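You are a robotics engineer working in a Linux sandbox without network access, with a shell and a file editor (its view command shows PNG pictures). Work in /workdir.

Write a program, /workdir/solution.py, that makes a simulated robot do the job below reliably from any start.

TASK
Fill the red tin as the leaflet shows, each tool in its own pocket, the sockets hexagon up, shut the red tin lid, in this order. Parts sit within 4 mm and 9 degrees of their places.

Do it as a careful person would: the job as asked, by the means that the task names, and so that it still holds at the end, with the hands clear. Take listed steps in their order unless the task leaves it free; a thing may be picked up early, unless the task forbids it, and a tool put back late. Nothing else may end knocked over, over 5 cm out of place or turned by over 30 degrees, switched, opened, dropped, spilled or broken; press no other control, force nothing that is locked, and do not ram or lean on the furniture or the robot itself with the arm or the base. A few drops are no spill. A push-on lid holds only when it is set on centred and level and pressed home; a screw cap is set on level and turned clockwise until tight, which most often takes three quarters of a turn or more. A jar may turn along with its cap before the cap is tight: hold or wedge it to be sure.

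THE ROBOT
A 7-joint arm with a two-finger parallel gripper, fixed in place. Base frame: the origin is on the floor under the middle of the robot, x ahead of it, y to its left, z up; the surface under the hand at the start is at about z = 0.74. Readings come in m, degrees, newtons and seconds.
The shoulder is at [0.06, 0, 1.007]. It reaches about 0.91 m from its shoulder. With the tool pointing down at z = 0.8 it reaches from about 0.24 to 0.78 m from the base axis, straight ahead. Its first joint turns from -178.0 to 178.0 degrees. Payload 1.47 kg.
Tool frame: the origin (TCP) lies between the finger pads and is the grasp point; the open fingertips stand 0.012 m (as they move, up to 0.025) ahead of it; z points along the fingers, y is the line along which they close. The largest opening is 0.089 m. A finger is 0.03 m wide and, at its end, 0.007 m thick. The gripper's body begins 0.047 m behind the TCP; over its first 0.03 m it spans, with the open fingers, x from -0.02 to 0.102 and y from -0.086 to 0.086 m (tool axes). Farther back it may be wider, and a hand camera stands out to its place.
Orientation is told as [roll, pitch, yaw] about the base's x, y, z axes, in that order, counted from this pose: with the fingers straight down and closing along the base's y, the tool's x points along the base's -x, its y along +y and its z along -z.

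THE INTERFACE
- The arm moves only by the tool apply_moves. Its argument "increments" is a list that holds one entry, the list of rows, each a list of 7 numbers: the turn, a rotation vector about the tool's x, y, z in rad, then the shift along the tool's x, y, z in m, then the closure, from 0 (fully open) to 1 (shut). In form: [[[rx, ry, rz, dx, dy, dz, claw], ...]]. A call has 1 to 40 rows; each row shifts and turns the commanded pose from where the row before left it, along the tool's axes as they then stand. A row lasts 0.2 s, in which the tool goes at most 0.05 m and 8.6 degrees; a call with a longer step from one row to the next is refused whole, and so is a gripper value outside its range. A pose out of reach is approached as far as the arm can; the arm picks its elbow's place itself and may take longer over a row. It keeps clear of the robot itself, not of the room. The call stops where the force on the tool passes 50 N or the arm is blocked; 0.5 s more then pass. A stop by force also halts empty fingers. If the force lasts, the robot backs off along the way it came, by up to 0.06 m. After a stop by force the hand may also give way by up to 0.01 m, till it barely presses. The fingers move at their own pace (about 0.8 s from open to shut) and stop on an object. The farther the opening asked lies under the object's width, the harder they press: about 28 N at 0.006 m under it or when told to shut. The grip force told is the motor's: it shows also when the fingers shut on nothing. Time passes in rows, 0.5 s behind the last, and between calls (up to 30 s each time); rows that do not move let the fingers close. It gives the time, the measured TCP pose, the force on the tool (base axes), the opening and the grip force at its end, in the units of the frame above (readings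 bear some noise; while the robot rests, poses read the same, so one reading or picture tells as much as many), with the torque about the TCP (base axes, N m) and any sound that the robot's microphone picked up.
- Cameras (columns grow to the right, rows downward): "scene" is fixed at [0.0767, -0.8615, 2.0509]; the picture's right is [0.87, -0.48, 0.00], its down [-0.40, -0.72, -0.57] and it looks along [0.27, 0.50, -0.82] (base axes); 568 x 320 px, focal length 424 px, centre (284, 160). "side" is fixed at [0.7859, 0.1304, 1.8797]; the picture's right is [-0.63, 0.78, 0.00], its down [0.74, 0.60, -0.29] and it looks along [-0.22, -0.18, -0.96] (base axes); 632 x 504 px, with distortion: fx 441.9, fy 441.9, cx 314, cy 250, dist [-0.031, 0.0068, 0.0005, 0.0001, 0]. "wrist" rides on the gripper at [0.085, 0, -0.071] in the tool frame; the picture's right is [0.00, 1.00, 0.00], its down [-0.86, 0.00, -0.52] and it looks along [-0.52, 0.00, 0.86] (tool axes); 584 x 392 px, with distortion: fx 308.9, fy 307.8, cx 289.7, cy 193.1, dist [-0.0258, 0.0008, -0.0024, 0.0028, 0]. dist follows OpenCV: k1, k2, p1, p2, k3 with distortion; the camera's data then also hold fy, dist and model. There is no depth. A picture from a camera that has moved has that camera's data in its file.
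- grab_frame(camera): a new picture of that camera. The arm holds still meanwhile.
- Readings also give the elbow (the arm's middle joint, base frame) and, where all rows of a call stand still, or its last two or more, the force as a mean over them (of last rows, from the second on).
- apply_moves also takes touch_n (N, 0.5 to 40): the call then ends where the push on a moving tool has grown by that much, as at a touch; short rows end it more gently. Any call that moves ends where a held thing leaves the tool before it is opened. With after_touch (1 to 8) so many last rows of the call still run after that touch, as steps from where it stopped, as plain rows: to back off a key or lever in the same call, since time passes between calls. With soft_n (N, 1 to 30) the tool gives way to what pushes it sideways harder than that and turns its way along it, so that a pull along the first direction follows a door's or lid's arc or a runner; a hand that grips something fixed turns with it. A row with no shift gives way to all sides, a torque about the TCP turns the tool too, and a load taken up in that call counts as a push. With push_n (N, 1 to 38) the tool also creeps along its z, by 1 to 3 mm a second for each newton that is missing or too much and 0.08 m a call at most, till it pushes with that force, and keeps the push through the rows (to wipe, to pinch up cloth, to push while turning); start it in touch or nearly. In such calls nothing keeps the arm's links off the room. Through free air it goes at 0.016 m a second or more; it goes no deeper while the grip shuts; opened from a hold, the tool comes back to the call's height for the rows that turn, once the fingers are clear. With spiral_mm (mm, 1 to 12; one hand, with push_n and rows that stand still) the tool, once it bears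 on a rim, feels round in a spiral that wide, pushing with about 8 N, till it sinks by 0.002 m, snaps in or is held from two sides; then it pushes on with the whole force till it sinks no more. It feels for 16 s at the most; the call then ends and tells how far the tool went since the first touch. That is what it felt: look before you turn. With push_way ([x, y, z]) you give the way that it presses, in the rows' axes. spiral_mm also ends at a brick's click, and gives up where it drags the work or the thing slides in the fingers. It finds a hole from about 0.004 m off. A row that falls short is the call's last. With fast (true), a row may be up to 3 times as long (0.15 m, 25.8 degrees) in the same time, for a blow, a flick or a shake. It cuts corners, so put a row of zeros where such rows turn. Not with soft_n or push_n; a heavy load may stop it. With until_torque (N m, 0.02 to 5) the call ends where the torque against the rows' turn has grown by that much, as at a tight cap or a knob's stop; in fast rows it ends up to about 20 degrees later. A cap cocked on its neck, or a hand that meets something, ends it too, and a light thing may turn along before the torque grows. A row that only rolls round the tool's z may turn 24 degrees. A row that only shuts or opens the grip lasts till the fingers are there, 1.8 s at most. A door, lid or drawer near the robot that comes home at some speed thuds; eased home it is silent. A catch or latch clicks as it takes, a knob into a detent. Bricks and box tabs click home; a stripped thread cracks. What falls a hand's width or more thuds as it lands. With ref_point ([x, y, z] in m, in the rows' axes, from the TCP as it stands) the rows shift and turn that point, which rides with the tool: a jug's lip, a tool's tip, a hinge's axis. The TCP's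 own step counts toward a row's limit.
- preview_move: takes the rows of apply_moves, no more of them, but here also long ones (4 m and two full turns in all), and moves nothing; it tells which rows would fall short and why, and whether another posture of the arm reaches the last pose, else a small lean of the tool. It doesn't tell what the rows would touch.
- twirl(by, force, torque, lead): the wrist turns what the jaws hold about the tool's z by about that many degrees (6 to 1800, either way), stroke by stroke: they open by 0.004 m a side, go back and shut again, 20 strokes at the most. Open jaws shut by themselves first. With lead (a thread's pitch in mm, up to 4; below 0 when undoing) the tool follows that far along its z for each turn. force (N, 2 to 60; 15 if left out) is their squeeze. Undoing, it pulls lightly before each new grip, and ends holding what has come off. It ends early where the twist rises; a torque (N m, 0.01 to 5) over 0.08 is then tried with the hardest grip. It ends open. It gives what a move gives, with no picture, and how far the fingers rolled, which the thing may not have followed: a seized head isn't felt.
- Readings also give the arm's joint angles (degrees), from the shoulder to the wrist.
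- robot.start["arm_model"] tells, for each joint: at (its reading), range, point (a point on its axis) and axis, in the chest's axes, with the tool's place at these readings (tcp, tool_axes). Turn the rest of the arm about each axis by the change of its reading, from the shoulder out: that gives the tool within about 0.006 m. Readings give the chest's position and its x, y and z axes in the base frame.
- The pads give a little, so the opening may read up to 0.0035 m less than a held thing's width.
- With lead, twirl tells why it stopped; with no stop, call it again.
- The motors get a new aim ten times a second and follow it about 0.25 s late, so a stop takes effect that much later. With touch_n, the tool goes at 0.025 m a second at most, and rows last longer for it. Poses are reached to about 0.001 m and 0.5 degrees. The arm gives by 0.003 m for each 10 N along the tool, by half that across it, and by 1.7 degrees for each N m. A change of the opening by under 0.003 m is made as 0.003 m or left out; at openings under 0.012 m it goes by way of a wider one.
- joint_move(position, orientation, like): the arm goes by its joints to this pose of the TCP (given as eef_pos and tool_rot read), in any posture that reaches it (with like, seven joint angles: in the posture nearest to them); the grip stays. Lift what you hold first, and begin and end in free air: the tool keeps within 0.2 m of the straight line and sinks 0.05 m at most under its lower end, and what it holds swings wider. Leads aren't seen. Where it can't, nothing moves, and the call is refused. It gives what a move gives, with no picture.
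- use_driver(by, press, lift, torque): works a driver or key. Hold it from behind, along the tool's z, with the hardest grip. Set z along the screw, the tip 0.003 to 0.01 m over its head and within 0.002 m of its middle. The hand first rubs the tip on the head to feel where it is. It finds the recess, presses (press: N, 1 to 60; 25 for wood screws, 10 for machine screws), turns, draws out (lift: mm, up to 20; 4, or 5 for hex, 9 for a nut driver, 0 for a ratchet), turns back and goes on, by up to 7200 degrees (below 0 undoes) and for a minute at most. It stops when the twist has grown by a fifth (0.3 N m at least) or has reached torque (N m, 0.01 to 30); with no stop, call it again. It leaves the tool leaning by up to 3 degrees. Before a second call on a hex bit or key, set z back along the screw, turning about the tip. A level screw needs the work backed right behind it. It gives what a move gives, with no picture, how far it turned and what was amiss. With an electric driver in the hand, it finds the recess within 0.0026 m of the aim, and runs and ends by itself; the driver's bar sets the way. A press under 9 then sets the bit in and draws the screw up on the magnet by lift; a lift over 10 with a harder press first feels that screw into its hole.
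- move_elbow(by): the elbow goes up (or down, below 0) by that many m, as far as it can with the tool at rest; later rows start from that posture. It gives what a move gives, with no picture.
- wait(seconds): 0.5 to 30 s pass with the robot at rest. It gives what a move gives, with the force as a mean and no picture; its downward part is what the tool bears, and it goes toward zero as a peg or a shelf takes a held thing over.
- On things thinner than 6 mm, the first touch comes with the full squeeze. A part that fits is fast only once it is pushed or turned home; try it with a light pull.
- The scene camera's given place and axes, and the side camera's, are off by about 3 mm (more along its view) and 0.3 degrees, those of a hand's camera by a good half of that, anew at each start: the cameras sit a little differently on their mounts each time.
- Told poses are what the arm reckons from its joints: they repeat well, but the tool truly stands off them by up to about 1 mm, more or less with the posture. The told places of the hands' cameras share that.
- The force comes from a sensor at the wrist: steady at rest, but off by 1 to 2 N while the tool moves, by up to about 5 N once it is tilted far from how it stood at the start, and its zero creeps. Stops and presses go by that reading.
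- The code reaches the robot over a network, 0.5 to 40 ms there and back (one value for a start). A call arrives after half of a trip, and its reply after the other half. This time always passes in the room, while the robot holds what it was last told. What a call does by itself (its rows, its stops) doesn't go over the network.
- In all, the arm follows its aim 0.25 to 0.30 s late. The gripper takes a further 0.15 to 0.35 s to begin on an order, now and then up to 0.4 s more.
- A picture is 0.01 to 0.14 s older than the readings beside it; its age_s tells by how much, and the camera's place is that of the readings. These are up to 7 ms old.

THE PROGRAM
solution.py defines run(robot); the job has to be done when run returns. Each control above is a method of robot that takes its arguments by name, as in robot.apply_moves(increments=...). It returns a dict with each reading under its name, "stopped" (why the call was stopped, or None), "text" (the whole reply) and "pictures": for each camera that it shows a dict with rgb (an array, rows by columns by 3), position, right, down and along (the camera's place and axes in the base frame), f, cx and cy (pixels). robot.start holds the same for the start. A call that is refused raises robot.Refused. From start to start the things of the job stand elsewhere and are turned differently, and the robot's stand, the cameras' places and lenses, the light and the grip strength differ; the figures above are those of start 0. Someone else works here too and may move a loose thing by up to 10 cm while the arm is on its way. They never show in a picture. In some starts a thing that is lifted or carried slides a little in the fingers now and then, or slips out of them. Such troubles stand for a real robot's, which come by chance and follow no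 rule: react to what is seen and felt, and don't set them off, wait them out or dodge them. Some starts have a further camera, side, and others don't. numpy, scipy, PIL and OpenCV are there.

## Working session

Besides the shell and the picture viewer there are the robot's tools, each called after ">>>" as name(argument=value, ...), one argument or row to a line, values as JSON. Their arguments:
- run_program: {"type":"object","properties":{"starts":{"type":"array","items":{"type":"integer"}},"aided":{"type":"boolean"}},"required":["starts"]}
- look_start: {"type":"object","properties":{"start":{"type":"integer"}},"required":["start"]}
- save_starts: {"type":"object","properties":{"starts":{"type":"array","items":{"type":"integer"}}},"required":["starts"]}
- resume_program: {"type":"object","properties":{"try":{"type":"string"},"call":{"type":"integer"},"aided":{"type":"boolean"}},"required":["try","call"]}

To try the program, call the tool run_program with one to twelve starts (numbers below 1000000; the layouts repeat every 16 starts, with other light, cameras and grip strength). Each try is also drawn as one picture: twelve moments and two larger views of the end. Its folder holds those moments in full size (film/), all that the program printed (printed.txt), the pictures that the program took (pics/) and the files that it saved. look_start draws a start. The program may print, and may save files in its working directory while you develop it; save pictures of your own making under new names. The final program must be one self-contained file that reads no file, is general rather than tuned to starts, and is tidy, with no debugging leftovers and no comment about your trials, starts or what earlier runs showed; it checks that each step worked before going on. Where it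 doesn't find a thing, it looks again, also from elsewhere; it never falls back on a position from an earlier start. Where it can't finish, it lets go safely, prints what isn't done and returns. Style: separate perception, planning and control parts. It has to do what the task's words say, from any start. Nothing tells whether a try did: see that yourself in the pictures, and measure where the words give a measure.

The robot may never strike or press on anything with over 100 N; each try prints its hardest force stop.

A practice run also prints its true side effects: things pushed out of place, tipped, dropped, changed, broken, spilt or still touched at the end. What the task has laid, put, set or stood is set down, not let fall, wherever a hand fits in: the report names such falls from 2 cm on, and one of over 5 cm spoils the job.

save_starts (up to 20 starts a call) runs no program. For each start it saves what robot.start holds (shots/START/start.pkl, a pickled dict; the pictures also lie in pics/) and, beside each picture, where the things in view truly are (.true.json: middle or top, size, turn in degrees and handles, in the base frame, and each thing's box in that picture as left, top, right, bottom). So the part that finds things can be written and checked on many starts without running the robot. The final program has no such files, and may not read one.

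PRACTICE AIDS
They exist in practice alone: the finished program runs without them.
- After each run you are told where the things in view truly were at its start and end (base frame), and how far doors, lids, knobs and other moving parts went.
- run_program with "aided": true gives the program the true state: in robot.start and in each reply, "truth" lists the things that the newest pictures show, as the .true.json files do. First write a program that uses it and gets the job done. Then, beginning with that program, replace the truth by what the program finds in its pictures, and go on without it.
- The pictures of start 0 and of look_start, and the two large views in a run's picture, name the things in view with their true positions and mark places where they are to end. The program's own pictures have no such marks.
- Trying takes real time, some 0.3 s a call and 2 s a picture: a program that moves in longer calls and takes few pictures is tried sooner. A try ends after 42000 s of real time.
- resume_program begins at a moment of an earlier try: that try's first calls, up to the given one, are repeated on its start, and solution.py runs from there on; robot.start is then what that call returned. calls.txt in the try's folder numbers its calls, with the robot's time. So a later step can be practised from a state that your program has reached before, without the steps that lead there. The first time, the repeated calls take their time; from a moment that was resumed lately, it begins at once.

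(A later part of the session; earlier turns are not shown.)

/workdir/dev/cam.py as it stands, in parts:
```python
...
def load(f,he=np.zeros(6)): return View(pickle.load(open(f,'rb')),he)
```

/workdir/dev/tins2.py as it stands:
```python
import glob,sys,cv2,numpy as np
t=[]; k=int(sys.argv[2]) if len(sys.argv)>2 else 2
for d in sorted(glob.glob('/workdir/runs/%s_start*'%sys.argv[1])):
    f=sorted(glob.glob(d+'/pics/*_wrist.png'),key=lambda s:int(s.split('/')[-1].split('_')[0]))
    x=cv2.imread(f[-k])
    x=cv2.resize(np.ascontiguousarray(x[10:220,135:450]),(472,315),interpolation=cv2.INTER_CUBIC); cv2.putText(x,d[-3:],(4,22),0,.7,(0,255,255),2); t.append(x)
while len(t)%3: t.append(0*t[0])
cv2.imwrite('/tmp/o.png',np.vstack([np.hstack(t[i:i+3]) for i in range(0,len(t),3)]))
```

>>> run_program(
  starts=[190,191,192,193,194,195,196,197],
)

```text
start 190: the program ran to its end; ended at 3473 s after 1836 calls; force stops 0; side effects: none; picture: runs/038_start190/film.png
truly, at the start (base frame, m): twenty-two millimetre chrome socket middle [0.65, 0.076, 0.767], turned 156.0 degrees; nineteen millimetre chrome socket middle [0.423, -0.025, 0.755], turned 73.0 degrees; seventeen millimetre chrome socket middle [0.459, 0.05, 0.767], turned 26.0 degrees; fifteen millimetre chrome socket middle [0.745, 0.045, 0.767], turned -85.0 degrees; fourteen millimetre chrome socket middle [0.49, 0.22, 0.755], turned -165.0 degrees; thirteen millimetre chrome socket middle [0.417, -0.071, 0.755], turned -41.0 degrees; twelve millimetre chrome socket middle [0.745, 0.114, 0.767], turned -98.0 degrees; eleven millimetre chrome socket middle [0.596, 0.037, 0.767], turned -58.0 degrees; ten millimetre chrome socket middle [0.441, 0.214, 0.755], turned 124.0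 degrees; red cross bit middle [0.692, 0.033, 0.769], turned -90.0 degrees; yellow hex bit middle [0.692, 0.153, 0.769], turned -90.0 degrees; green star bit middle [0.692, 0.063, 0.769], turned -90.0 degrees; blue flat bit middle [0.692, 0.003, 0.769], turned -90.0 degrees; orange square bit middle [0.692, 0.093, 0.769], turned -90.0 degrees; white triangle bit middle [0.692, 0.123, 0.769], turned -90.0 degrees; large knurled ratchet middle [0.581, -0.382, 0.771], turned 0.0 degrees
truly, at the end (base frame, m): twenty-two millimetre chrome socket middle [0.614, -0.062, 0.772], turned -174.0 degrees; nineteen millimetre chrome socket middle [0.614, -0.099, 0.772], turned 74.0 degrees; seventeen millimetre chrome socket middle [0.613, -0.135, 0.772], turned 26.0 degrees; fifteen millimetre chrome socket middle [0.613, -0.167, 0.772], turned -85.0 degrees; fourteen millimetre chrome socket middle [0.613, -0.198, 0.772], turned -137.0 degrees; thirteen millimetre chrome socket middle [0.613, -0.226, 0.772], turned -41.0 degrees; twelve millimetre chrome socket middle [0.613, -0.254, 0.772], turned -98.0 degrees; eleven millimetre chrome socket middle [0.613, -0.282, 0.772], turned -59.0 degrees; ten millimetre chrome socket middle [0.613, -0.308, 0.772], turned 109.0 degrees; red cross bit middle [0.571, -0.259, 0.774], turned -90.0 degrees; blue flat bit middle [0.54, -0.26, 0.774], turned -90.0 degrees; large knurled ratchet middle [0.569, -0.138, 0.775], turned -90.0 degrees; small knurled ratchet middle [0.536, -0.118, 0.776], turned 90.0 degrees; long chrome extension middle [0.504, -0.123, 0.769], turned -90.0 degrees; short chrome extension middle [0.504, -0.26, 0.769], turned -90.0 degrees; red tin lid middle [0.703, -0.182, 0.822], turned to 130.0 degrees (shut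 0.0, open 130.0)
truly, parts that move: red tin lid turns from 0 (shut) to 130 (open) degrees: 130 at the start, 130 to 130 on the way, 130 at the end
Not in the tin: green bit
The lid is not shut.

start 191: the program ran to its end; ended at 1383 s after 697 calls; force stops 0; side effects: none; picture: runs/038_start191/film.png
truly, at the start (base frame, m): twenty-two millimetre chrome socket middle [0.743, 0.266, 0.767], turned -15.0 degrees; nineteen millimetre chrome socket middle [0.463, 0.093, 0.767], turned -78.0 degrees; seventeen millimetre chrome socket middle [0.438, 0.051, 0.755], turned -94.0 degrees; fifteen millimetre chrome socket middle [0.6, 0.111, 0.767], turned -54.0 degrees; fourteen millimetre chrome socket middle [0.477, 0.32, 0.755], turned 10.0 degrees; thirteen millimetre chrome socket middle [0.436, 0.149, 0.755], turned -60.0 degrees; twelve millimetre chrome socket middle [0.591, 0.29, 0.755], turned -35.0 degrees; eleven millimetre chrome socket middle [0.757, 0.093, 0.767], turned 74.0 degrees; ten millimetre chrome socket middle [0.491, 0.26, 0.767], turned -4.0 degrees; red cross bit middle [0.692, 0.133, 0.769], turned -90.0 degrees; yellow hex bit middle [0.692, 0.253, 0.769], turned -90.0 degrees; green star bit middle [0.692, 0.163, 0.769], turned -90.0 degrees; blue flat bit middle [0.692, 0.103, 0.769], turned -90.0 degrees; orange square bit middle [0.692, 0.193, 0.769], turned -90.0 degrees; white triangle bit middle [0.692, 0.223, 0.769], turned -90.0 degrees; large knurled ratchet middle [0.581, -0.282, 0.771], turned 0.0 degrees
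truly, at the end (base frame, m): twenty-two millimetre chrome socket middle [0.613, 0.038, 0.772], turned -14.0 degrees; nineteen millimetre chrome socket middle [0.613, 0.001, 0.772], turned -138.0 degrees; seventeen millimetre chrome socket middle [0.614, -0.035, 0.772], turned -155.0 degrees; fifteen millimetre chrome socket middle [0.614, -0.067, 0.772], turned -54.0 degrees; fourteen millimetre chrome socket middle [0.613, -0.098, 0.772], turned 21.0 degrees; thirteen millimetre chrome socket middle [0.614, -0.127, 0.772], turned -60.0 degrees; twelve millimetre chrome socket middle [0.613, -0.154, 0.772], turned -36.0 degrees; eleven millimetre chrome socket middle [0.612, -0.182, 0.772], turned -120.0 degrees; ten millimetre chrome socket middle [0.613, -0.208, 0.772], turned -3.0 degrees; orange square bit middle [0.539, -0.184, 0.774], turned -91.0 degrees; large knurled ratchet middle [0.57, -0.039, 0.775], turned -90.0 degrees; small knurled ratchet middle [0.535, -0.018, 0.776], turned 90.0 degrees; long chrome extension middle [0.504, -0.023, 0.769], turned -90.0 degrees; short chrome extension middle [0.503, -0.162, 0.769], turned -90.0 degrees; red tin lid middle [0.555, -0.082, 0.791], turned to -0.0 degrees (shut 0.0, open 130.0); red tin middle [0.555, -0.082, 0.762], turned -90.0 degrees
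truly, parts that move: red tin lid turns from 0 (shut) to 130 (open) degrees: 130 at the start, -0 to 130 on the way, -0 at the end

start 192: the program ran to its end; ended at 1334 s after 675 calls; force stops 0; side effects: none; picture: runs/038_start192/film.png
truly, at the start (base frame, m): twenty-two millimetre chrome socket middle [0.747, 0.106, 0.767], turned -126.0 degrees; nineteen millimetre chrome socket middle [0.411, -0.107, 0.755], turned -107.0 degrees; seventeen millimetre chrome socket middle [0.51, -0.003, 0.767], turned -30.0 degrees; fifteen millimetre chrome socket middle [0.628, -0.056, 0.767], turned 8.0 degrees; fourteen millimetre chrome socket middle [0.452, 0.172, 0.755], turned -54.0 degrees; thirteen millimetre chrome socket middle [0.519, 0.152, 0.749], turned -180.0 degrees; twelve millimetre chrome socket middle [0.659, 0.023, 0.767], turned -32.0 degrees; eleven millimetre chrome socket middle [0.726, -0.052, 0.767], turned -166.0 degrees; ten millimetre chrome socket middle [0.474, 0.043, 0.767], turned -7.0 degrees; large knurled ratchet middle [0.581, -0.432, 0.771], turned 0.0 degrees; small knurled ratchet middle [0.569, -0.484, 0.772], turned 0.0 degrees; long chrome extension middle [0.427, -0.466, 0.747], turned -89.0 degrees; short chrome extension middle [0.496, -0.6, 0.756], turned 54.0 degrees; red tin lid middle [0.703, -0.232, 0.822], turned to 130.0 degrees (shut 0.0, open 130.0); red tin middle [0.555, -0.232, 0.762], turned -90.0 degrees
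truly, at the end (base frame, m): twenty-two millimetre chrome socket middle [0.613, -0.112, 0.772], turned -142.0 degrees; nineteen millimetre chrome socket middle [0.614, -0.15, 0.772], turned -107.0 degrees; seventeen millimetre chrome socket middle [0.613, -0.185, 0.772], turned -30.0 degrees; fifteen millimetre chrome socket middle [0.613, -0.217, 0.772], turned -7.0 degrees; fourteen millimetre chrome socket middle [0.613, -0.248, 0.772], turned -69.0 degrees; thirteen millimetre chrome socket middle [0.613, -0.277, 0.772], turned 163.0 degrees; twelve millimetre chrome socket middle [0.613, -0.305, 0.772], turned -121.0 degrees; eleven millimetre chrome socket middle [0.613, -0.333, 0.772], turned -167.0 degrees; ten millimetre chrome socket middle [0.613, -0.358, 0.772], turned -7.0 degrees; large knurled ratchet middle [0.57, -0.188, 0.775], turned -90.0 degrees; small knurled ratchet middle [0.535, -0.169, 0.776], turned 90.0 degrees; long chrome extension middle [0.503, -0.172, 0.769], turned -90.0 degrees; short chrome extension middle [0.502, -0.311, 0.769], turned -90.0 degrees; red tin lid middle [0.555, -0.232, 0.791], turned to -0.0 degrees (shut 0.0, open 130.0); red tin middle [0.555, -0.232, 0.762], turned -90.0 degrees; grey work board middle [0.617, -0.232, 0.752], turned -90.0 degrees
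truly, parts that move: red tin lid turns from 0 (shut) to 130 (open) degrees: 130 at the start, -0 to 130 on the way, -0 at the end

start 193: the program ran to its end; ended at 1597 s after 807 calls; force stops 0; side effects: none; picture: runs/038_start193/film.png
truly, at the start (base frame, m): twenty-two millimetre chrome socket middle [0.633, 0.149, 0.767], turned 73.0 degrees; nineteen millimetre chrome socket middle [0.421, 0.204, 0.755], turned -83.0 degrees; seventeen millimetre chrome socket middle [0.421, 0.091, 0.755], turned -4.0 degrees; fifteen millimetre chrome socket middle [0.724, 0.073, 0.767], turned 16.0 degrees; fourteen millimetre chrome socket middle [0.487, 0.252, 0.75], turned 179.0 degrees; thirteen millimetre chrome socket middle [0.559, 0.135, 0.767], turned -90.0 degrees; twelve millimetre chrome socket middle [0.592, 0.207, 0.767], turned -19.0 degrees; eleven millimetre chrome socket middle [0.596, 0.059, 0.767], turned -139.0 degrees; ten millimetre chrome socket middle [0.487, 0.157, 0.767], turned -166.0 degrees; red cross bit middle [0.692, 0.083, 0.769], turned -90.0 degrees; yellow hex bit middle [0.692, 0.203, 0.769], turned -90.0 degrees; blue flat bit middle [0.692, 0.053, 0.769], turned -90.0 degrees; orange square bit middle [0.692, 0.143, 0.769], turned -90.0 degrees; white triangle bit middle [0.692, 0.173, 0.769], turned -90.0 degrees; large knurled ratchet middle [0.58, -0.332, 0.771], turned 0.0 degrees; small knurled ratchet middle [0.569, -0.384, 0.772], turned 0.0 degrees
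truly, at the end (base frame, m): twenty-two millimetre chrome socket middle [0.614, -0.012, 0.772], turned 73.0 degrees; nineteen millimetre chrome socket middle [0.612, -0.05, 0.772], turned -83.0 degrees; seventeen millimetre chrome socket middle [0.613, -0.085, 0.772], turned -4.0 degrees; fifteen millimetre chrome socket middle [0.613, -0.117, 0.772], turned -14.0 degrees; fourteen millimetre chrome socket middle [0.613, -0.147, 0.772], turned 48.0 degrees; thirteen millimetre chrome socket middle [0.612, -0.177, 0.772], turned -90.0 degrees; twelve millimetre chrome socket middle [0.614, -0.205, 0.772], turned -19.0 degrees; eleven millimetre chrome socket middle [0.613, -0.233, 0.772], turned -149.0 degrees; ten millimetre chrome socket middle [0.612, -0.259, 0.772], turned -166.0 degrees; large knurled ratchet middle [0.57, -0.089, 0.775], turned -90.0 degrees; small knurled ratchet middle [0.535, -0.069, 0.776], turned 90.0 degrees; long chrome extension middle [0.504, -0.072, 0.769], turned -90.0 degrees; short chrome extension middle [0.504, -0.212, 0.769], turned -90.0 degrees; red tin lid middle [0.555, -0.132, 0.791], turned to -0.0 degrees (shut 0.0, open 130.0); red tin middle [0.555, -0.132, 0.762], turned -90.0 degrees; grey work board middle [0.617, -0.132, 0.752], turned -90.0 degrees
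truly, parts that move: red tin lid turns from 0 (shut) to 130 (open) degrees: 130 at the start, -0 to 130 on the way, -0 at the end

start 194: the program ran to its end; ended at 1476 s after 775 calls; force stops 0; side effects: none; picture: runs/038_start194/film.png
truly, at the start (base frame, m): twenty-two millimetre chrome socket middle [0.631, 0.206, 0.767], turned -59.0 degrees; nineteen millimetre chrome socket middle [0.525, 0.125, 0.767], turned -113.0 degrees; seventeen millimetre chrome socket middle [0.591, 0.13, 0.767], turned 104.0 degrees; fifteen millimetre chrome socket middle [0.648, 0.114, 0.767], turned -88.0 degrees; fourteen millimetre chrome socket middle [0.531, 0.224, 0.767], turned -4.0 degrees; thirteen millimetre chrome socket middle [0.473, 0.092, 0.755], turned -111.0 degrees; twelve millimetre chrome socket middle [0.621, 0.307, 0.749], turned 1.0 degrees; eleven millimetre chrome socket middle [0.704, 0.097, 0.767], turned -13.0 degrees; ten millimetre chrome socket middle [0.492, 0.314, 0.755], turned -153.0 degrees; red cross bit middle [0.742, 0.133, 0.769], turned -90.0 degrees; yellow hex bit middle [0.742, 0.253, 0.769], turned -90.0 degrees; green star bit middle [0.742, 0.163, 0.769], turned -90.0 degrees; blue flat bit middle [0.742, 0.103, 0.769], turned -90.0 degrees; orange square bit middle [0.742, 0.193, 0.769], turned -90.0 degrees; white triangle bit middle [0.742, 0.223, 0.769], turned -90.0 degrees; large knurled ratchet middle [0.631, -0.282, 0.771], turned 0.0 degrees
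truly, at the end (base frame, m): twenty-two millimetre chrome socket middle [0.663, 0.037, 0.772], turned -59.0 degrees; nineteen millimetre chrome socket middle [0.663, 0.0, 0.772], turned -113.0 degrees; seventeen millimetre chrome socket middle [0.663, -0.035, 0.772], turned 104.0 degrees; fifteen millimetre chrome socket middle [0.663, -0.067, 0.772], turned -88.0 degrees; fourteen millimetre chrome socket middle [0.662, -0.097, 0.772], turned -4.0 degrees; twelve millimetre chrome socket middle [0.663, -0.154, 0.772], turned 49.0 degrees; eleven millimetre chrome socket middle [0.664, -0.182, 0.772], turned -28.0 degrees; ten millimetre chrome socket middle [0.663, -0.208, 0.772], turned -154.0 degrees; large knurled ratchet middle [0.62, -0.039, 0.775], turned -90.0 degrees; small knurled ratchet middle [0.586, -0.018, 0.776], turned 90.0 degrees; long chrome extension middle [0.554, -0.022, 0.769], turned -90.0 degrees; short chrome extension middle [0.554, -0.162, 0.769], turned -89.0 degrees; red tin lid middle [0.605, -0.082, 0.791], turned to -0.0 degrees (shut 0.0, open 130.0); red tin middle [0.605, -0.082, 0.762], turned -90.0 degrees; grey work board middle [0.667, -0.082, 0.752], turned -90.0 degrees
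truly, parts that move: red tin lid turns from 0 (shut) to 130 (open) degrees: 130 at the start, -0 to 130 on the way, -0 at the end

start 195: the program ran to its end; ended at 1408 s after 711 calls; force stops 0; side effects: none; picture: runs/038_start195/film.png
truly, at the start (base frame, m): twenty-two millimetre chrome socket middle [0.747, 0.088, 0.767], turned -70.0 degrees; nineteen millimetre chrome socket middle [0.42, -0.037, 0.753], turned 95.0 degrees; seventeen millimetre chrome socket middle [0.421, 0.078, 0.755], turned 146.0 degrees; fifteen millimetre chrome socket middle [0.638, 0.03, 0.767], turned 134.0 degrees; fourteen millimetre chrome socket middle [0.508, 0.096, 0.767], turned 11.0 degrees; thirteen millimetre chrome socket middle [0.524, -0.003, 0.767], turned -128.0 degrees; twelve millimetre chrome socket middle [0.751, 0.188, 0.755], turned 66.0 degrees; eleven millimetre chrome socket middle [0.659, -0.018, 0.767], turned 33.0 degrees; ten millimetre chrome socket middle [0.482, 0.21, 0.755], turned -173.0 degrees; red cross bit middle [0.692, 0.033, 0.769], turned -90.0 degrees; yellow hex bit middle [0.692, 0.153, 0.769], turned -90.0 degrees; green star bit middle [0.692, 0.063, 0.769], turned -90.0 degrees; blue flat bit middle [0.692, 0.003, 0.769], turned -90.0 degrees; orange square bit middle [0.692, 0.093, 0.769], turned -90.0 degrees; white triangle bit middle [0.692, 0.123, 0.769], turned -90.0 degrees; large knurled ratchet middle [0.581, -0.382, 0.771], turned 0.0 degrees
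truly, at the end (base frame, m): twenty-two millimetre chrome socket middle [0.614, -0.062, 0.772], turned -85.0 degrees; nineteen millimetre chrome socket middle [0.614, -0.099, 0.772], turned 32.0 degrees; seventeen millimetre chrome socket middle [0.613, -0.135, 0.772], turned 146.0 degrees; fifteen millimetre chrome socket middle [0.613, -0.167, 0.772], turned 134.0 degrees; fourteen millimetre chrome socket middle [0.614, -0.197, 0.772], turned 11.0 degrees; thirteen millimetre chrome socket middle [0.613, -0.226, 0.772], turned -114.0 degrees; twelve millimetre chrome socket middle [0.613, -0.255, 0.772], turned 36.0 degrees; eleven millimetre chrome socket middle [0.614, -0.282, 0.772], turned 34.0 degrees; ten millimetre chrome socket middle [0.614, -0.308, 0.772], turned 172.0 degrees; large knurled ratchet middle [0.57, -0.139, 0.775], turned -90.0 degrees; small knurled ratchet middle [0.536, -0.118, 0.776], turned 90.0 degrees; long chrome extension middle [0.504, -0.123, 0.769], turned -90.0 degrees; short chrome extension middle [0.502, -0.262, 0.769], turned -90.0 degrees; red tin lid middle [0.555, -0.182, 0.791], turned to -0.0 degrees (shut 0.0, open 130.0); red tin middle [0.555, -0.182, 0.762], turned -90.0 degrees; grey work board middle [0.617, -0.182, 0.752], turned -90.0 degrees
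truly, parts that move: red tin lid turns from 0 (shut) to 130 (open) degrees: 130 at the start, -0 to 130 on the way, -0 at the end

start 196: the program ran to its end; ended at 1922 s after 994 calls; force stops 0; side effects: none; picture: runs/038_start196/film.png
truly, at the start (base frame, m): twenty-two millimetre chrome socket middle [0.782, 0.086, 0.767], turned -90.0 degrees; nineteen millimetre chrome socket middle [0.575, 0.209, 0.753], turned 179.0 degrees; seventeen millimetre chrome socket middle [0.493, 0.058, 0.755], turned 153.0 degrees; fifteen millimetre chrome socket middle [0.776, -0.011, 0.767], turned -169.0 degrees; fourteen millimetre chrome socket middle [0.499, 0.226, 0.755], turned 171.0 degrees; thirteen millimetre chrome socket middle [0.475, 0.144, 0.755], turned -125.0 degrees; twelve millimetre chrome socket middle [0.659, 0.048, 0.767], turned 79.0 degrees; eleven millimetre chrome socket middle [0.616, -0.004, 0.767], turned -103.0 degrees; ten millimetre chrome socket middle [0.509, 0.123, 0.767], turned 6.0 degrees; red cross bit middle [0.742, 0.033, 0.769], turned -90.0 degrees; yellow hex bit middle [0.742, 0.153, 0.769], turned -90.0 degrees; green star bit middle [0.742, 0.063, 0.769], turned -90.0 degrees; blue flat bit middle [0.742, 0.003, 0.769], turned -90.0 degrees; orange square bit middle [0.742, 0.093, 0.769], turned -90.0 degrees; white triangle bit middle [0.742, 0.123, 0.769], turned -90.0 degrees; large knurled ratchet middle [0.631, -0.382, 0.771], turned 0.0 degrees
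truly, at the end (base frame, m): twenty-two millimetre chrome socket middle [0.664, -0.062, 0.772], turned -75.0 degrees; nineteen millimetre chrome socket middle [0.664, -0.1, 0.772], turned 155.0 degrees; fifteen millimetre chrome socket middle [0.663, -0.167, 0.772], turned 178.0 degrees; fourteen millimetre chrome socket middle [0.663, -0.198, 0.772], turned 171.0 degrees; thirteen millimetre chrome socket middle [0.663, -0.226, 0.772], turned -124.0 degrees; twelve millimetre chrome socket middle [0.663, -0.255, 0.772], turned 78.0 degrees; eleven millimetre chrome socket middle [0.664, -0.282, 0.772], turned -103.0 degrees; ten millimetre chrome socket middle [0.663, -0.308, 0.772], turned 10.0 degrees; large knurled ratchet middle [0.62, -0.138, 0.775], turned -90.0 degrees; small knurled ratchet middle [0.584, -0.118, 0.776], turned 90.0 degrees; long chrome extension middle [0.553, -0.122, 0.769], turned -90.0 degrees; short chrome extension middle [0.554, -0.261, 0.769], turned -89.0 degrees; red tin lid middle [0.605, -0.182, 0.791], turned to -0.0 degrees (shut 0.0, open 130.0); red tin middle [0.605, -0.182, 0.762], turned -90.0 degrees; grey work board middle [0.667, -0.182, 0.752], turned -90.0 degrees
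truly, parts that move: red tin lid turns from 0 (shut) to 130 (open) degrees: 130 at the start, -0 to 130 on the way, -0 at the end

start 197: the program ran to its end; ended at 1287 s after 670 calls; force stops 0; side effects: none; picture: runs/038_start197/film.png
truly, at the start (base frame, m): twenty-two millimetre chrome socket middle [0.747, 0.115, 0.767], turned -102.0 degrees; nineteen millimetre chrome socket middle [0.428, 0.092, 0.755], turned 122.0 degrees; seventeen millimetre chrome socket middle [0.408, 0.036, 0.755], turned 173.0 degrees; fifteen millimetre chrome socket middle [0.637, 0.051, 0.767], turned 34.0 degrees; fourteen millimetre chrome socket middle [0.427, 0.176, 0.755], turned 33.0 degrees; thirteen millimetre chrome socket middle [0.531, 0.123, 0.767], turned -173.0 degrees; twelve millimetre chrome socket middle [0.673, 0.257, 0.749], turned -1.0 degrees; eleven millimetre chrome socket middle [0.59, 0.036, 0.767], turned 178.0 degrees; ten millimetre chrome socket middle [0.499, 0.135, 0.767], turned -90.0 degrees; yellow hex bit middle [0.692, 0.203, 0.769], turned -90.0 degrees; orange square bit middle [0.692, 0.143, 0.769], turned -90.0 degrees; white triangle bit middle [0.692, 0.173, 0.769], turned -90.0 degrees; large knurled ratchet middle [0.58, -0.332, 0.771], turned 0.0 degrees; small knurled ratchet middle [0.569, -0.384, 0.772], turned 0.0 degrees; long chrome extension middle [0.567, -0.427, 0.765], turned 0.0 degrees; short chrome extension middle [0.555, -0.551, 0.747], turned -142.0 degrees
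truly, at the end (base frame, m): twenty-two millimetre chrome socket middle [0.613, -0.013, 0.772], turned -117.0 degrees; nineteen millimetre chrome socket middle [0.613, -0.05, 0.772], turned 121.0 degrees; seventeen millimetre chrome socket middle [0.614, -0.085, 0.772], turned 173.0 degrees; fifteen millimetre chrome socket middle [0.613, -0.117, 0.772], turned 19.0 degrees; fourteen millimetre chrome socket middle [0.613, -0.148, 0.772], turned 33.0 degrees; thirteen millimetre chrome socket middle [0.613, -0.176, 0.772], turned 112.0 degrees; twelve millimetre chrome socket middle [0.613, -0.205, 0.772], turned -137.0 degrees; eleven millimetre chrome socket middle [0.612, -0.232, 0.772], turned 134.0 degrees; ten millimetre chrome socket middle [0.613, -0.259, 0.772], turned -90.0 degrees; large knurled ratchet middle [0.57, -0.089, 0.775], turned -90.0 degrees; small knurled ratchet middle [0.535, -0.069, 0.776], turned 90.0 degrees; long chrome extension middle [0.504, -0.072, 0.769], turned -90.0 degrees; short chrome extension middle [0.502, -0.211, 0.769], turned -90.0 degrees; red tin lid middle [0.554, -0.132, 0.791], turned to -0.0 degrees (shut 0.0, open 130.0); red tin middle [0.555, -0.132, 0.762], turned -90.0 degrees; grey work board middle [0.617, -0.132, 0.752], turned -90.0 degrees
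truly, parts that move: red tin lid turns from 0 (shut) to 130 (open) degrees: 130 at the start, -0 to 130 on the way, -0 at the end
```

```bash
cd /workdir && cp -r src src_038; ls runs/038_start190/film; ls runs/038_start190 | head; grep -v -E "apply_moves$|grab_frame$|move_elbow$" runs/038_start190/calls.txt | head -20; python3 dev/tins2.py 038
```

```text
00_0s.png
01_73s.png
02_172s.png
03_345s.png
04_540s.png
05_931s.png
06_1154s.png
07_1578s.png
08_1944s.png
09_2655s.png
10_3104s.png
11_3473s.png
calls.txt
film
film.png
pics
printed.txt
solution.py
2 4.3 s joint_move
107 230.8 s joint_move
314 623.4 s joint_move
514 975.6 s joint_move
535 1026.0 s joint_move
762 1480.1 s joint_move
1139 2181.6 s joint_move
1143 2190.0 s joint_move
1175 2247.4 s joint_move
1487 2810.5 s joint_move
1697 3185.7 s joint_move
1737 3283.2 s joint_move
```

View /tmp/o.png

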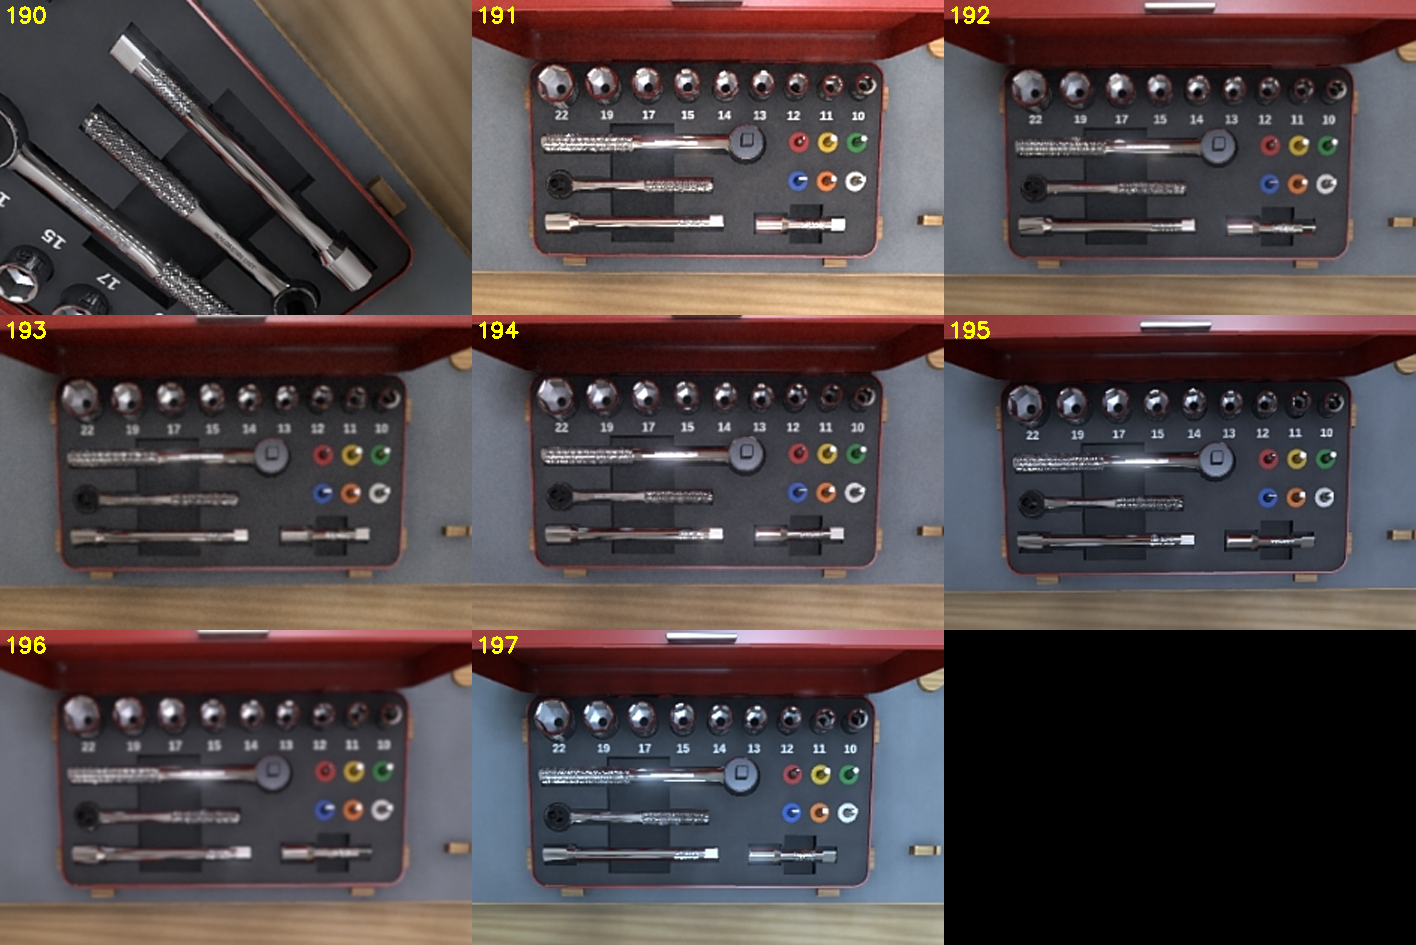

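View /workdir/runs/038_start190/film.png

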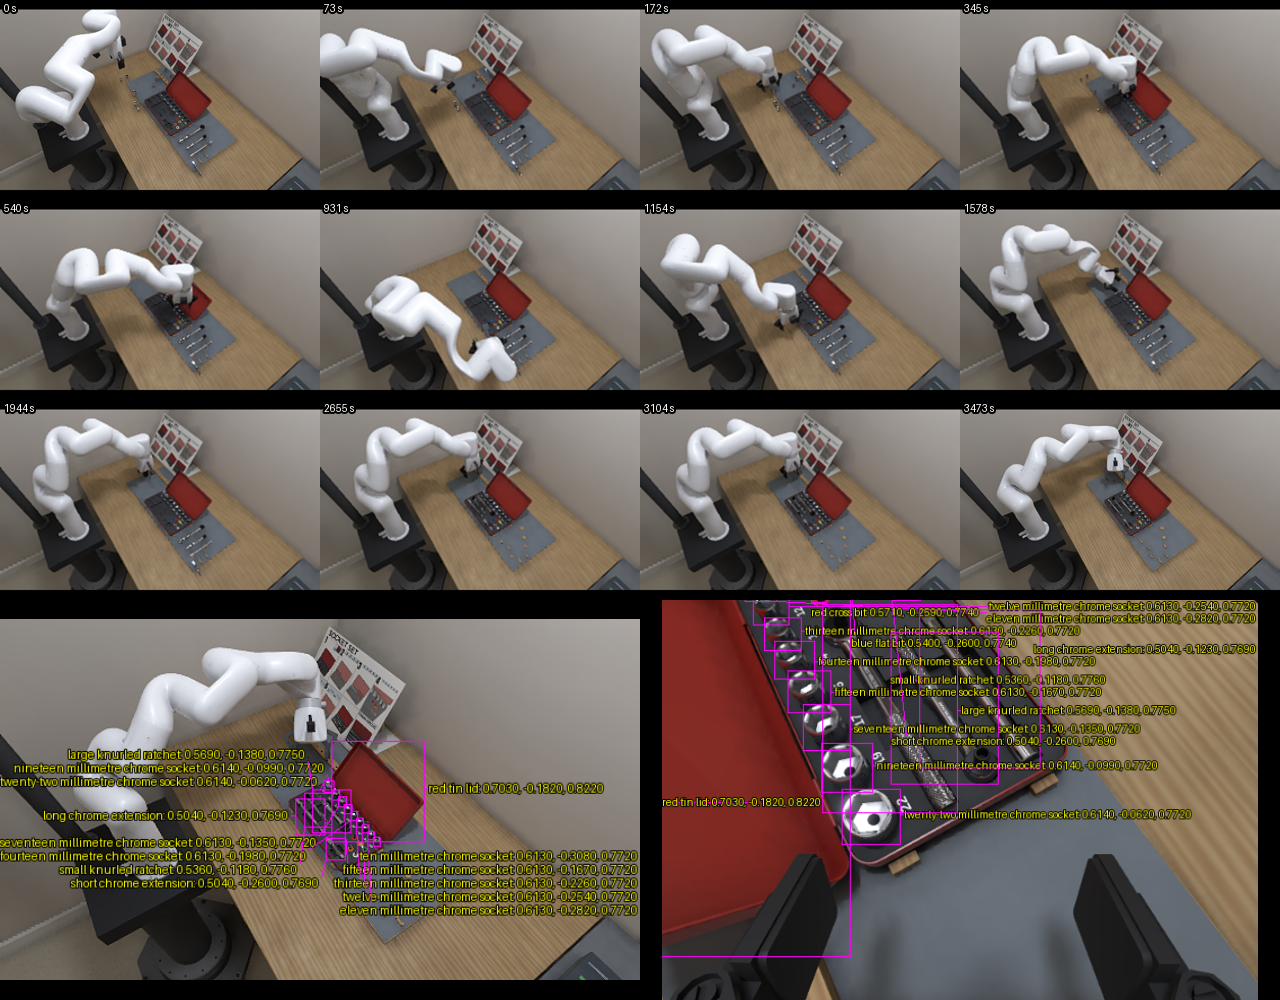

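```bash
cd /workdir && python3 - <<'E'
import glob,json,numpy as np
fs=sorted(glob.glob('runs/038_start190/pics/*_wrist.json'),key=lambda s:int(s.split('/')[-1].split('_')[0]))
print(len(fs),list(json.load(open(fs[5])).keys()))
out=[]
for f in fs:
    j=json.load(open(f)); n=int(f.split('/')[-1].split('_')[0])
    p=np.array(j['position']); a=np.array(j['along']); t=p+a*(0.76-p[2])/a[2]
    if 440<n<1000: out.append('%d(%.0f,%.0f,h%.0f)'%(n,t[0]*100,t[1]*100,(p[2]-.76)*100))
print(' '.join(out))
E
sed -n 1,3p runs/038_start190/calls.txt
```

```text
409 ['position', 'right', 'down', 'along', 'f', 'cx', 'cy', 'fy', 'dist', 'model', 'age_s']
461(57,-27,h17) 464(61,-22,h17) 468(69,7,h14) 473(57,-30,h13) 530(54,-33,h17) 532(55,-31,h17) 534(39,-30,h14) 536(36,-29,h14) 538(40,-34,h14) 558(39,-28,h12) 561(40,-29,h12) 566(42,-28,h12) 569(41,-26,h12) 591(39,-26,h12) 593(40,-28,h12) 595(42,-26,h12) 597(41,-25,h12) 615(39,-24,h12) 617(40,-26,h12) 620(42,-25,h12) 622(41,-23,h12) 640(39,-23,h12) 642(40,-25,h12) 644(42,-23,h12) 646(40,-22,h12) 665(39,-22,h12) 667(40,-23,h12) 669(42,-22,h12) 671(40,-20,h12) 690(38,-20,h12) 692(40,-22,h12) 694(42,-20,h12) 696(40,-18,h12) 715(36,-17,h12) 717(40,-20,h12) 719(42,-19,h12) 721(40,-17,h12) 739(35,-16,h12) 741(42,-19,h12) 743(42,-17,h12) 745(42,-15,h12) 750(40,-19,h11) 763(58,4,h13) 766(57,5,h13) 768(53,-2,h13) 771(57,3,h13) 775(57,2,h14) 789(59,11,h16) 791(55,4,h16) 793(59,8,h16) 797(60,7,h13) 806(69,6,h28) 808(69,24,h28) 810(52,26,h28) 812(52,4,h28) 814(59,-11,h28) 817(59,-25,h28) 822(52,-40,h28) 824(52,-62,h28) 826(69,-42,h28) 828(61,-60,h27) 830(35,-62,h28) 832(35,-40,h28) 835(36,-18,h28) 837(36,4,h28) 840(35,26,h28) 843(56,-28,h15) 846(56,-30,h15) 848(53,-29,h15) 850(56,-29,h15) 852(59,-3,h13) 855(59,-2,h13) 858(58,-1,h13) 861(57,-1,h13)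 863(68,4,h16) 866(64,-4,h16) 869(66,4,h16) 871(68,9,h16) 874(69,4,h16) 877(67,10,h16) 880(69,19,h16) 883(65,9,h16) 886(68,13,h16) 890(69,1,h13) 895(54,-26,h12) 903(51,-28,h17) 905(52,-26,h17) 910(69,9,h14) 915(54,-29,h13) 923(54,-27,h17) 925(54,-25,h17) 930(69,12,h14) 935(54,-31,h13) 943(54,-29,h17) 945(54,-27,h17) 951(58,0,h12) 965(60,4,h13) 967(59,5,h13) 969(55,-2,h13) 971(59,3,h13) 976(59,2,h15) 989(61,11,h16) 992(57,4,h16) 994(61,8,h16) 998(62,7,h13)
1 0.8 s apply_moves
2 4.3 s joint_move
3 4.3 s grab_frame
```

```bash
cd /workdir && cat > dev/sheet.py <<'E'
import sys,cv2,numpy as np
d=sys.argv[1]; t=[]
for n in sys.argv[2:]:
    x=cv2.imread(f'{d}/pics/{int(n):03d}_wrist.png'); x=cv2.resize(x,(438,294),interpolation=cv2.INTER_AREA); cv2.putText(x,n,(4,22),0,.7,(0,255,255),2); t.append(x)
while len(t)%3: t.append(0*t[0])
cv2.imwrite('/tmp/o.png',np.vstack([np.hstack(t[i:i+3]) for i in range(0,len(t),3)]))
E
python3 dev/sheet.py runs/038_start190 468 473 532 538 593 719 750 766 775 793 797 971
```

```text
(no output)
```

View /tmp/o.png

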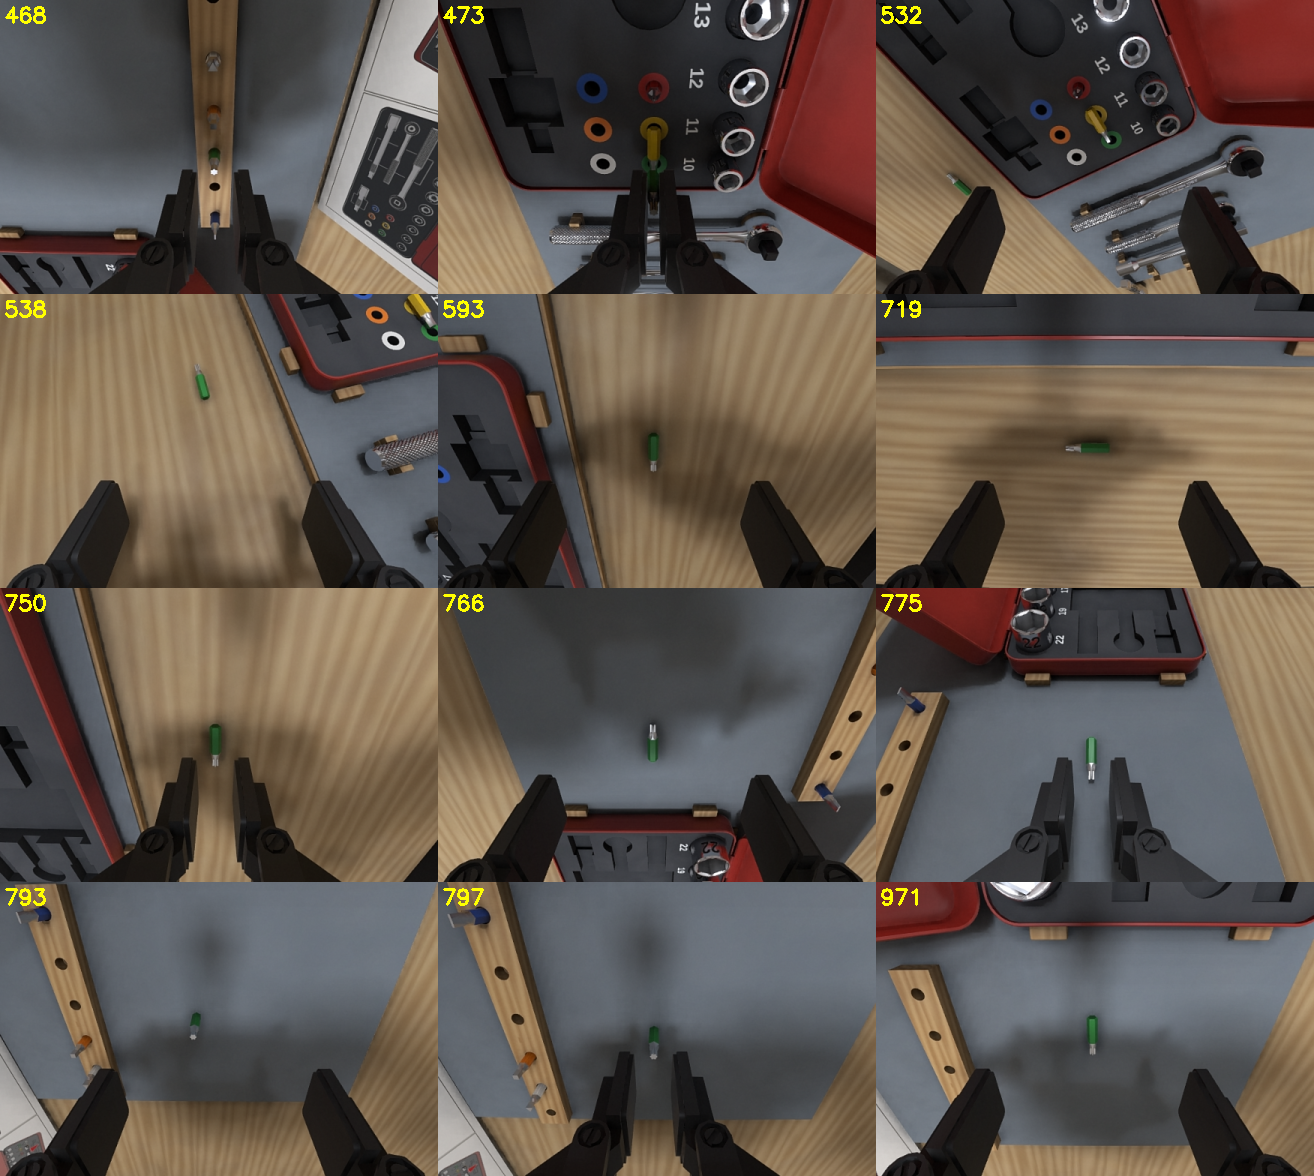

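```bash
cd /workdir && cat > dev/zoom.py <<'E'
import sys,cv2,json,numpy as np,glob
d=sys.argv[1]; P=np.array(eval(sys.argv[2])); h=int(sys.argv[3]); t=[]
for n in sys.argv[4:]:
    f=f'{d}/pics/{int(n):03d}_wrist'; j=json.load(open(f+'.json')); x=cv2.imread(f+'.png'); q=P-j['position']
    u=int(j['cx']+j['f']*(q@j['right'])/(q@j['along'])); v=int(j['cy']+j['f']*(q@j['down'])/(q@j['along']))
    u=min(max(u,0),583); v=min(max(v,0),391)
    x=np.pad(x,((h,h),(h,h),(0,0)))[v:v+2*h,u:u+2*h]; x=cv2.resize(x,(320,320),interpolation=cv2.INTER_CUBIC); cv2.putText(x,n,(4,22),0,.7,(0,255,255),2); t.append(x)
while len(t)%4: t.append(0*t[0])
cv2.imwrite('/tmp/o.png',np.vstack([np.hstack(t[i:i+4]) for i in range(0,len(t),4)]))
E
python3 - <<'E'
import glob,json,numpy as np
fs=sorted(glob.glob('/workdir/runs/038_start190/pics/*_wrist.json'),key=lambda s:int(s.split('/')[-1].split('_')[0]))
out=[]
for f in fs:
    j=json.load(open(f)); n=int(f.split('/')[-1].split('_')[0])
    p=np.array(j['position']); a=np.array(j['along']); t=p+a*(0.76-p[2])/a[2]
    if 400<n<470 or (n>=1000 and np.hypot(t[0]-.56,t[1]+.28)<.07): out.append('%d(%.0f,%.0f,h%.0f)'%(n,t[0]*100,t[1]*100,(p[2]-.76)*100))
print(' '.join(out))
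E
sed -n 405,490p runs/038_start190/calls.txt | awk '{printf "%s:%s%s ",$1,$2,($4=="grab_frame"?"G":"")}'
```

```text
408(54,-28,h17) 410(55,-26,h17) 414(69,15,h14) 419(57,-29,h13) 461(57,-27,h17) 464(61,-22,h17) 468(69,7,h14) 1202(58,-33,h18) 1315(50,-26,h14) 1328(51,-29,h21) 1330(53,-26,h21) 1332(54,-33,h17) 1335(55,-31,h17) 1352(59,-26,h28) 1372(53,-29,h15) 1376(57,-29,h15) 1379(57,-29,h15) 1900(55,-25,h21) 1902(56,-21,h21) 1905(57,-30,h17) 1907(61,-25,h17)
405:791.6 406:793.3 407:794.7 408:796.7 409:798.3 410:799.3 411:800.1 412:801.9 413:804.3 414:804.3G 415:805.5 416:809.4 417:809.5G 418:811.7 419:813.5 420:821.3 421:821.3G 422:824.0 423:825.3 424:826.9 425:831.7 426:831.7G 427:833.0 428:834.4 429:835.6 430:837.1 431:838.3 432:839.7 433:840.9 434:842.3 435:843.5 436:845.0 437:846.2 438:847.7 439:848.9 440:850.4 441:851.6 442:853.0 443:854.2 444:855.7 445:856.9 446:858.4 447:859.6 448:861.1 449:862.2 450:863.8 451:865.0 452:866.4 453:867.6 454:869.1 455:870.3 456:871.8 457:873.0 458:874.4 459:875.6 460:877.1 461:878.2 462:879.8 463:881.0 464:882.4 465:883.6 466:885.2 467:886.4 468:888.0 469:889.1 470:890.6 471:892.2 472:894.8 473:896.2 474:898.2 475:899.6 476:901.2 477:902.8 478:903.6 479:905.2 480:909.4 481:909.4G 482:912.4 483:912.4G 484:914.4 485:914.5G 486:919.5 487:919.5G 488:923.1 489:923.1G 490:931.2 
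```

```bash
cd /workdir && python3 dev/zoom.py runs/038_start190 "(0.571,-0.284,0.775)" 70 419 461 464 473 530 843 846 850 895 1202 1905 1907
```

```text
(no output)
```

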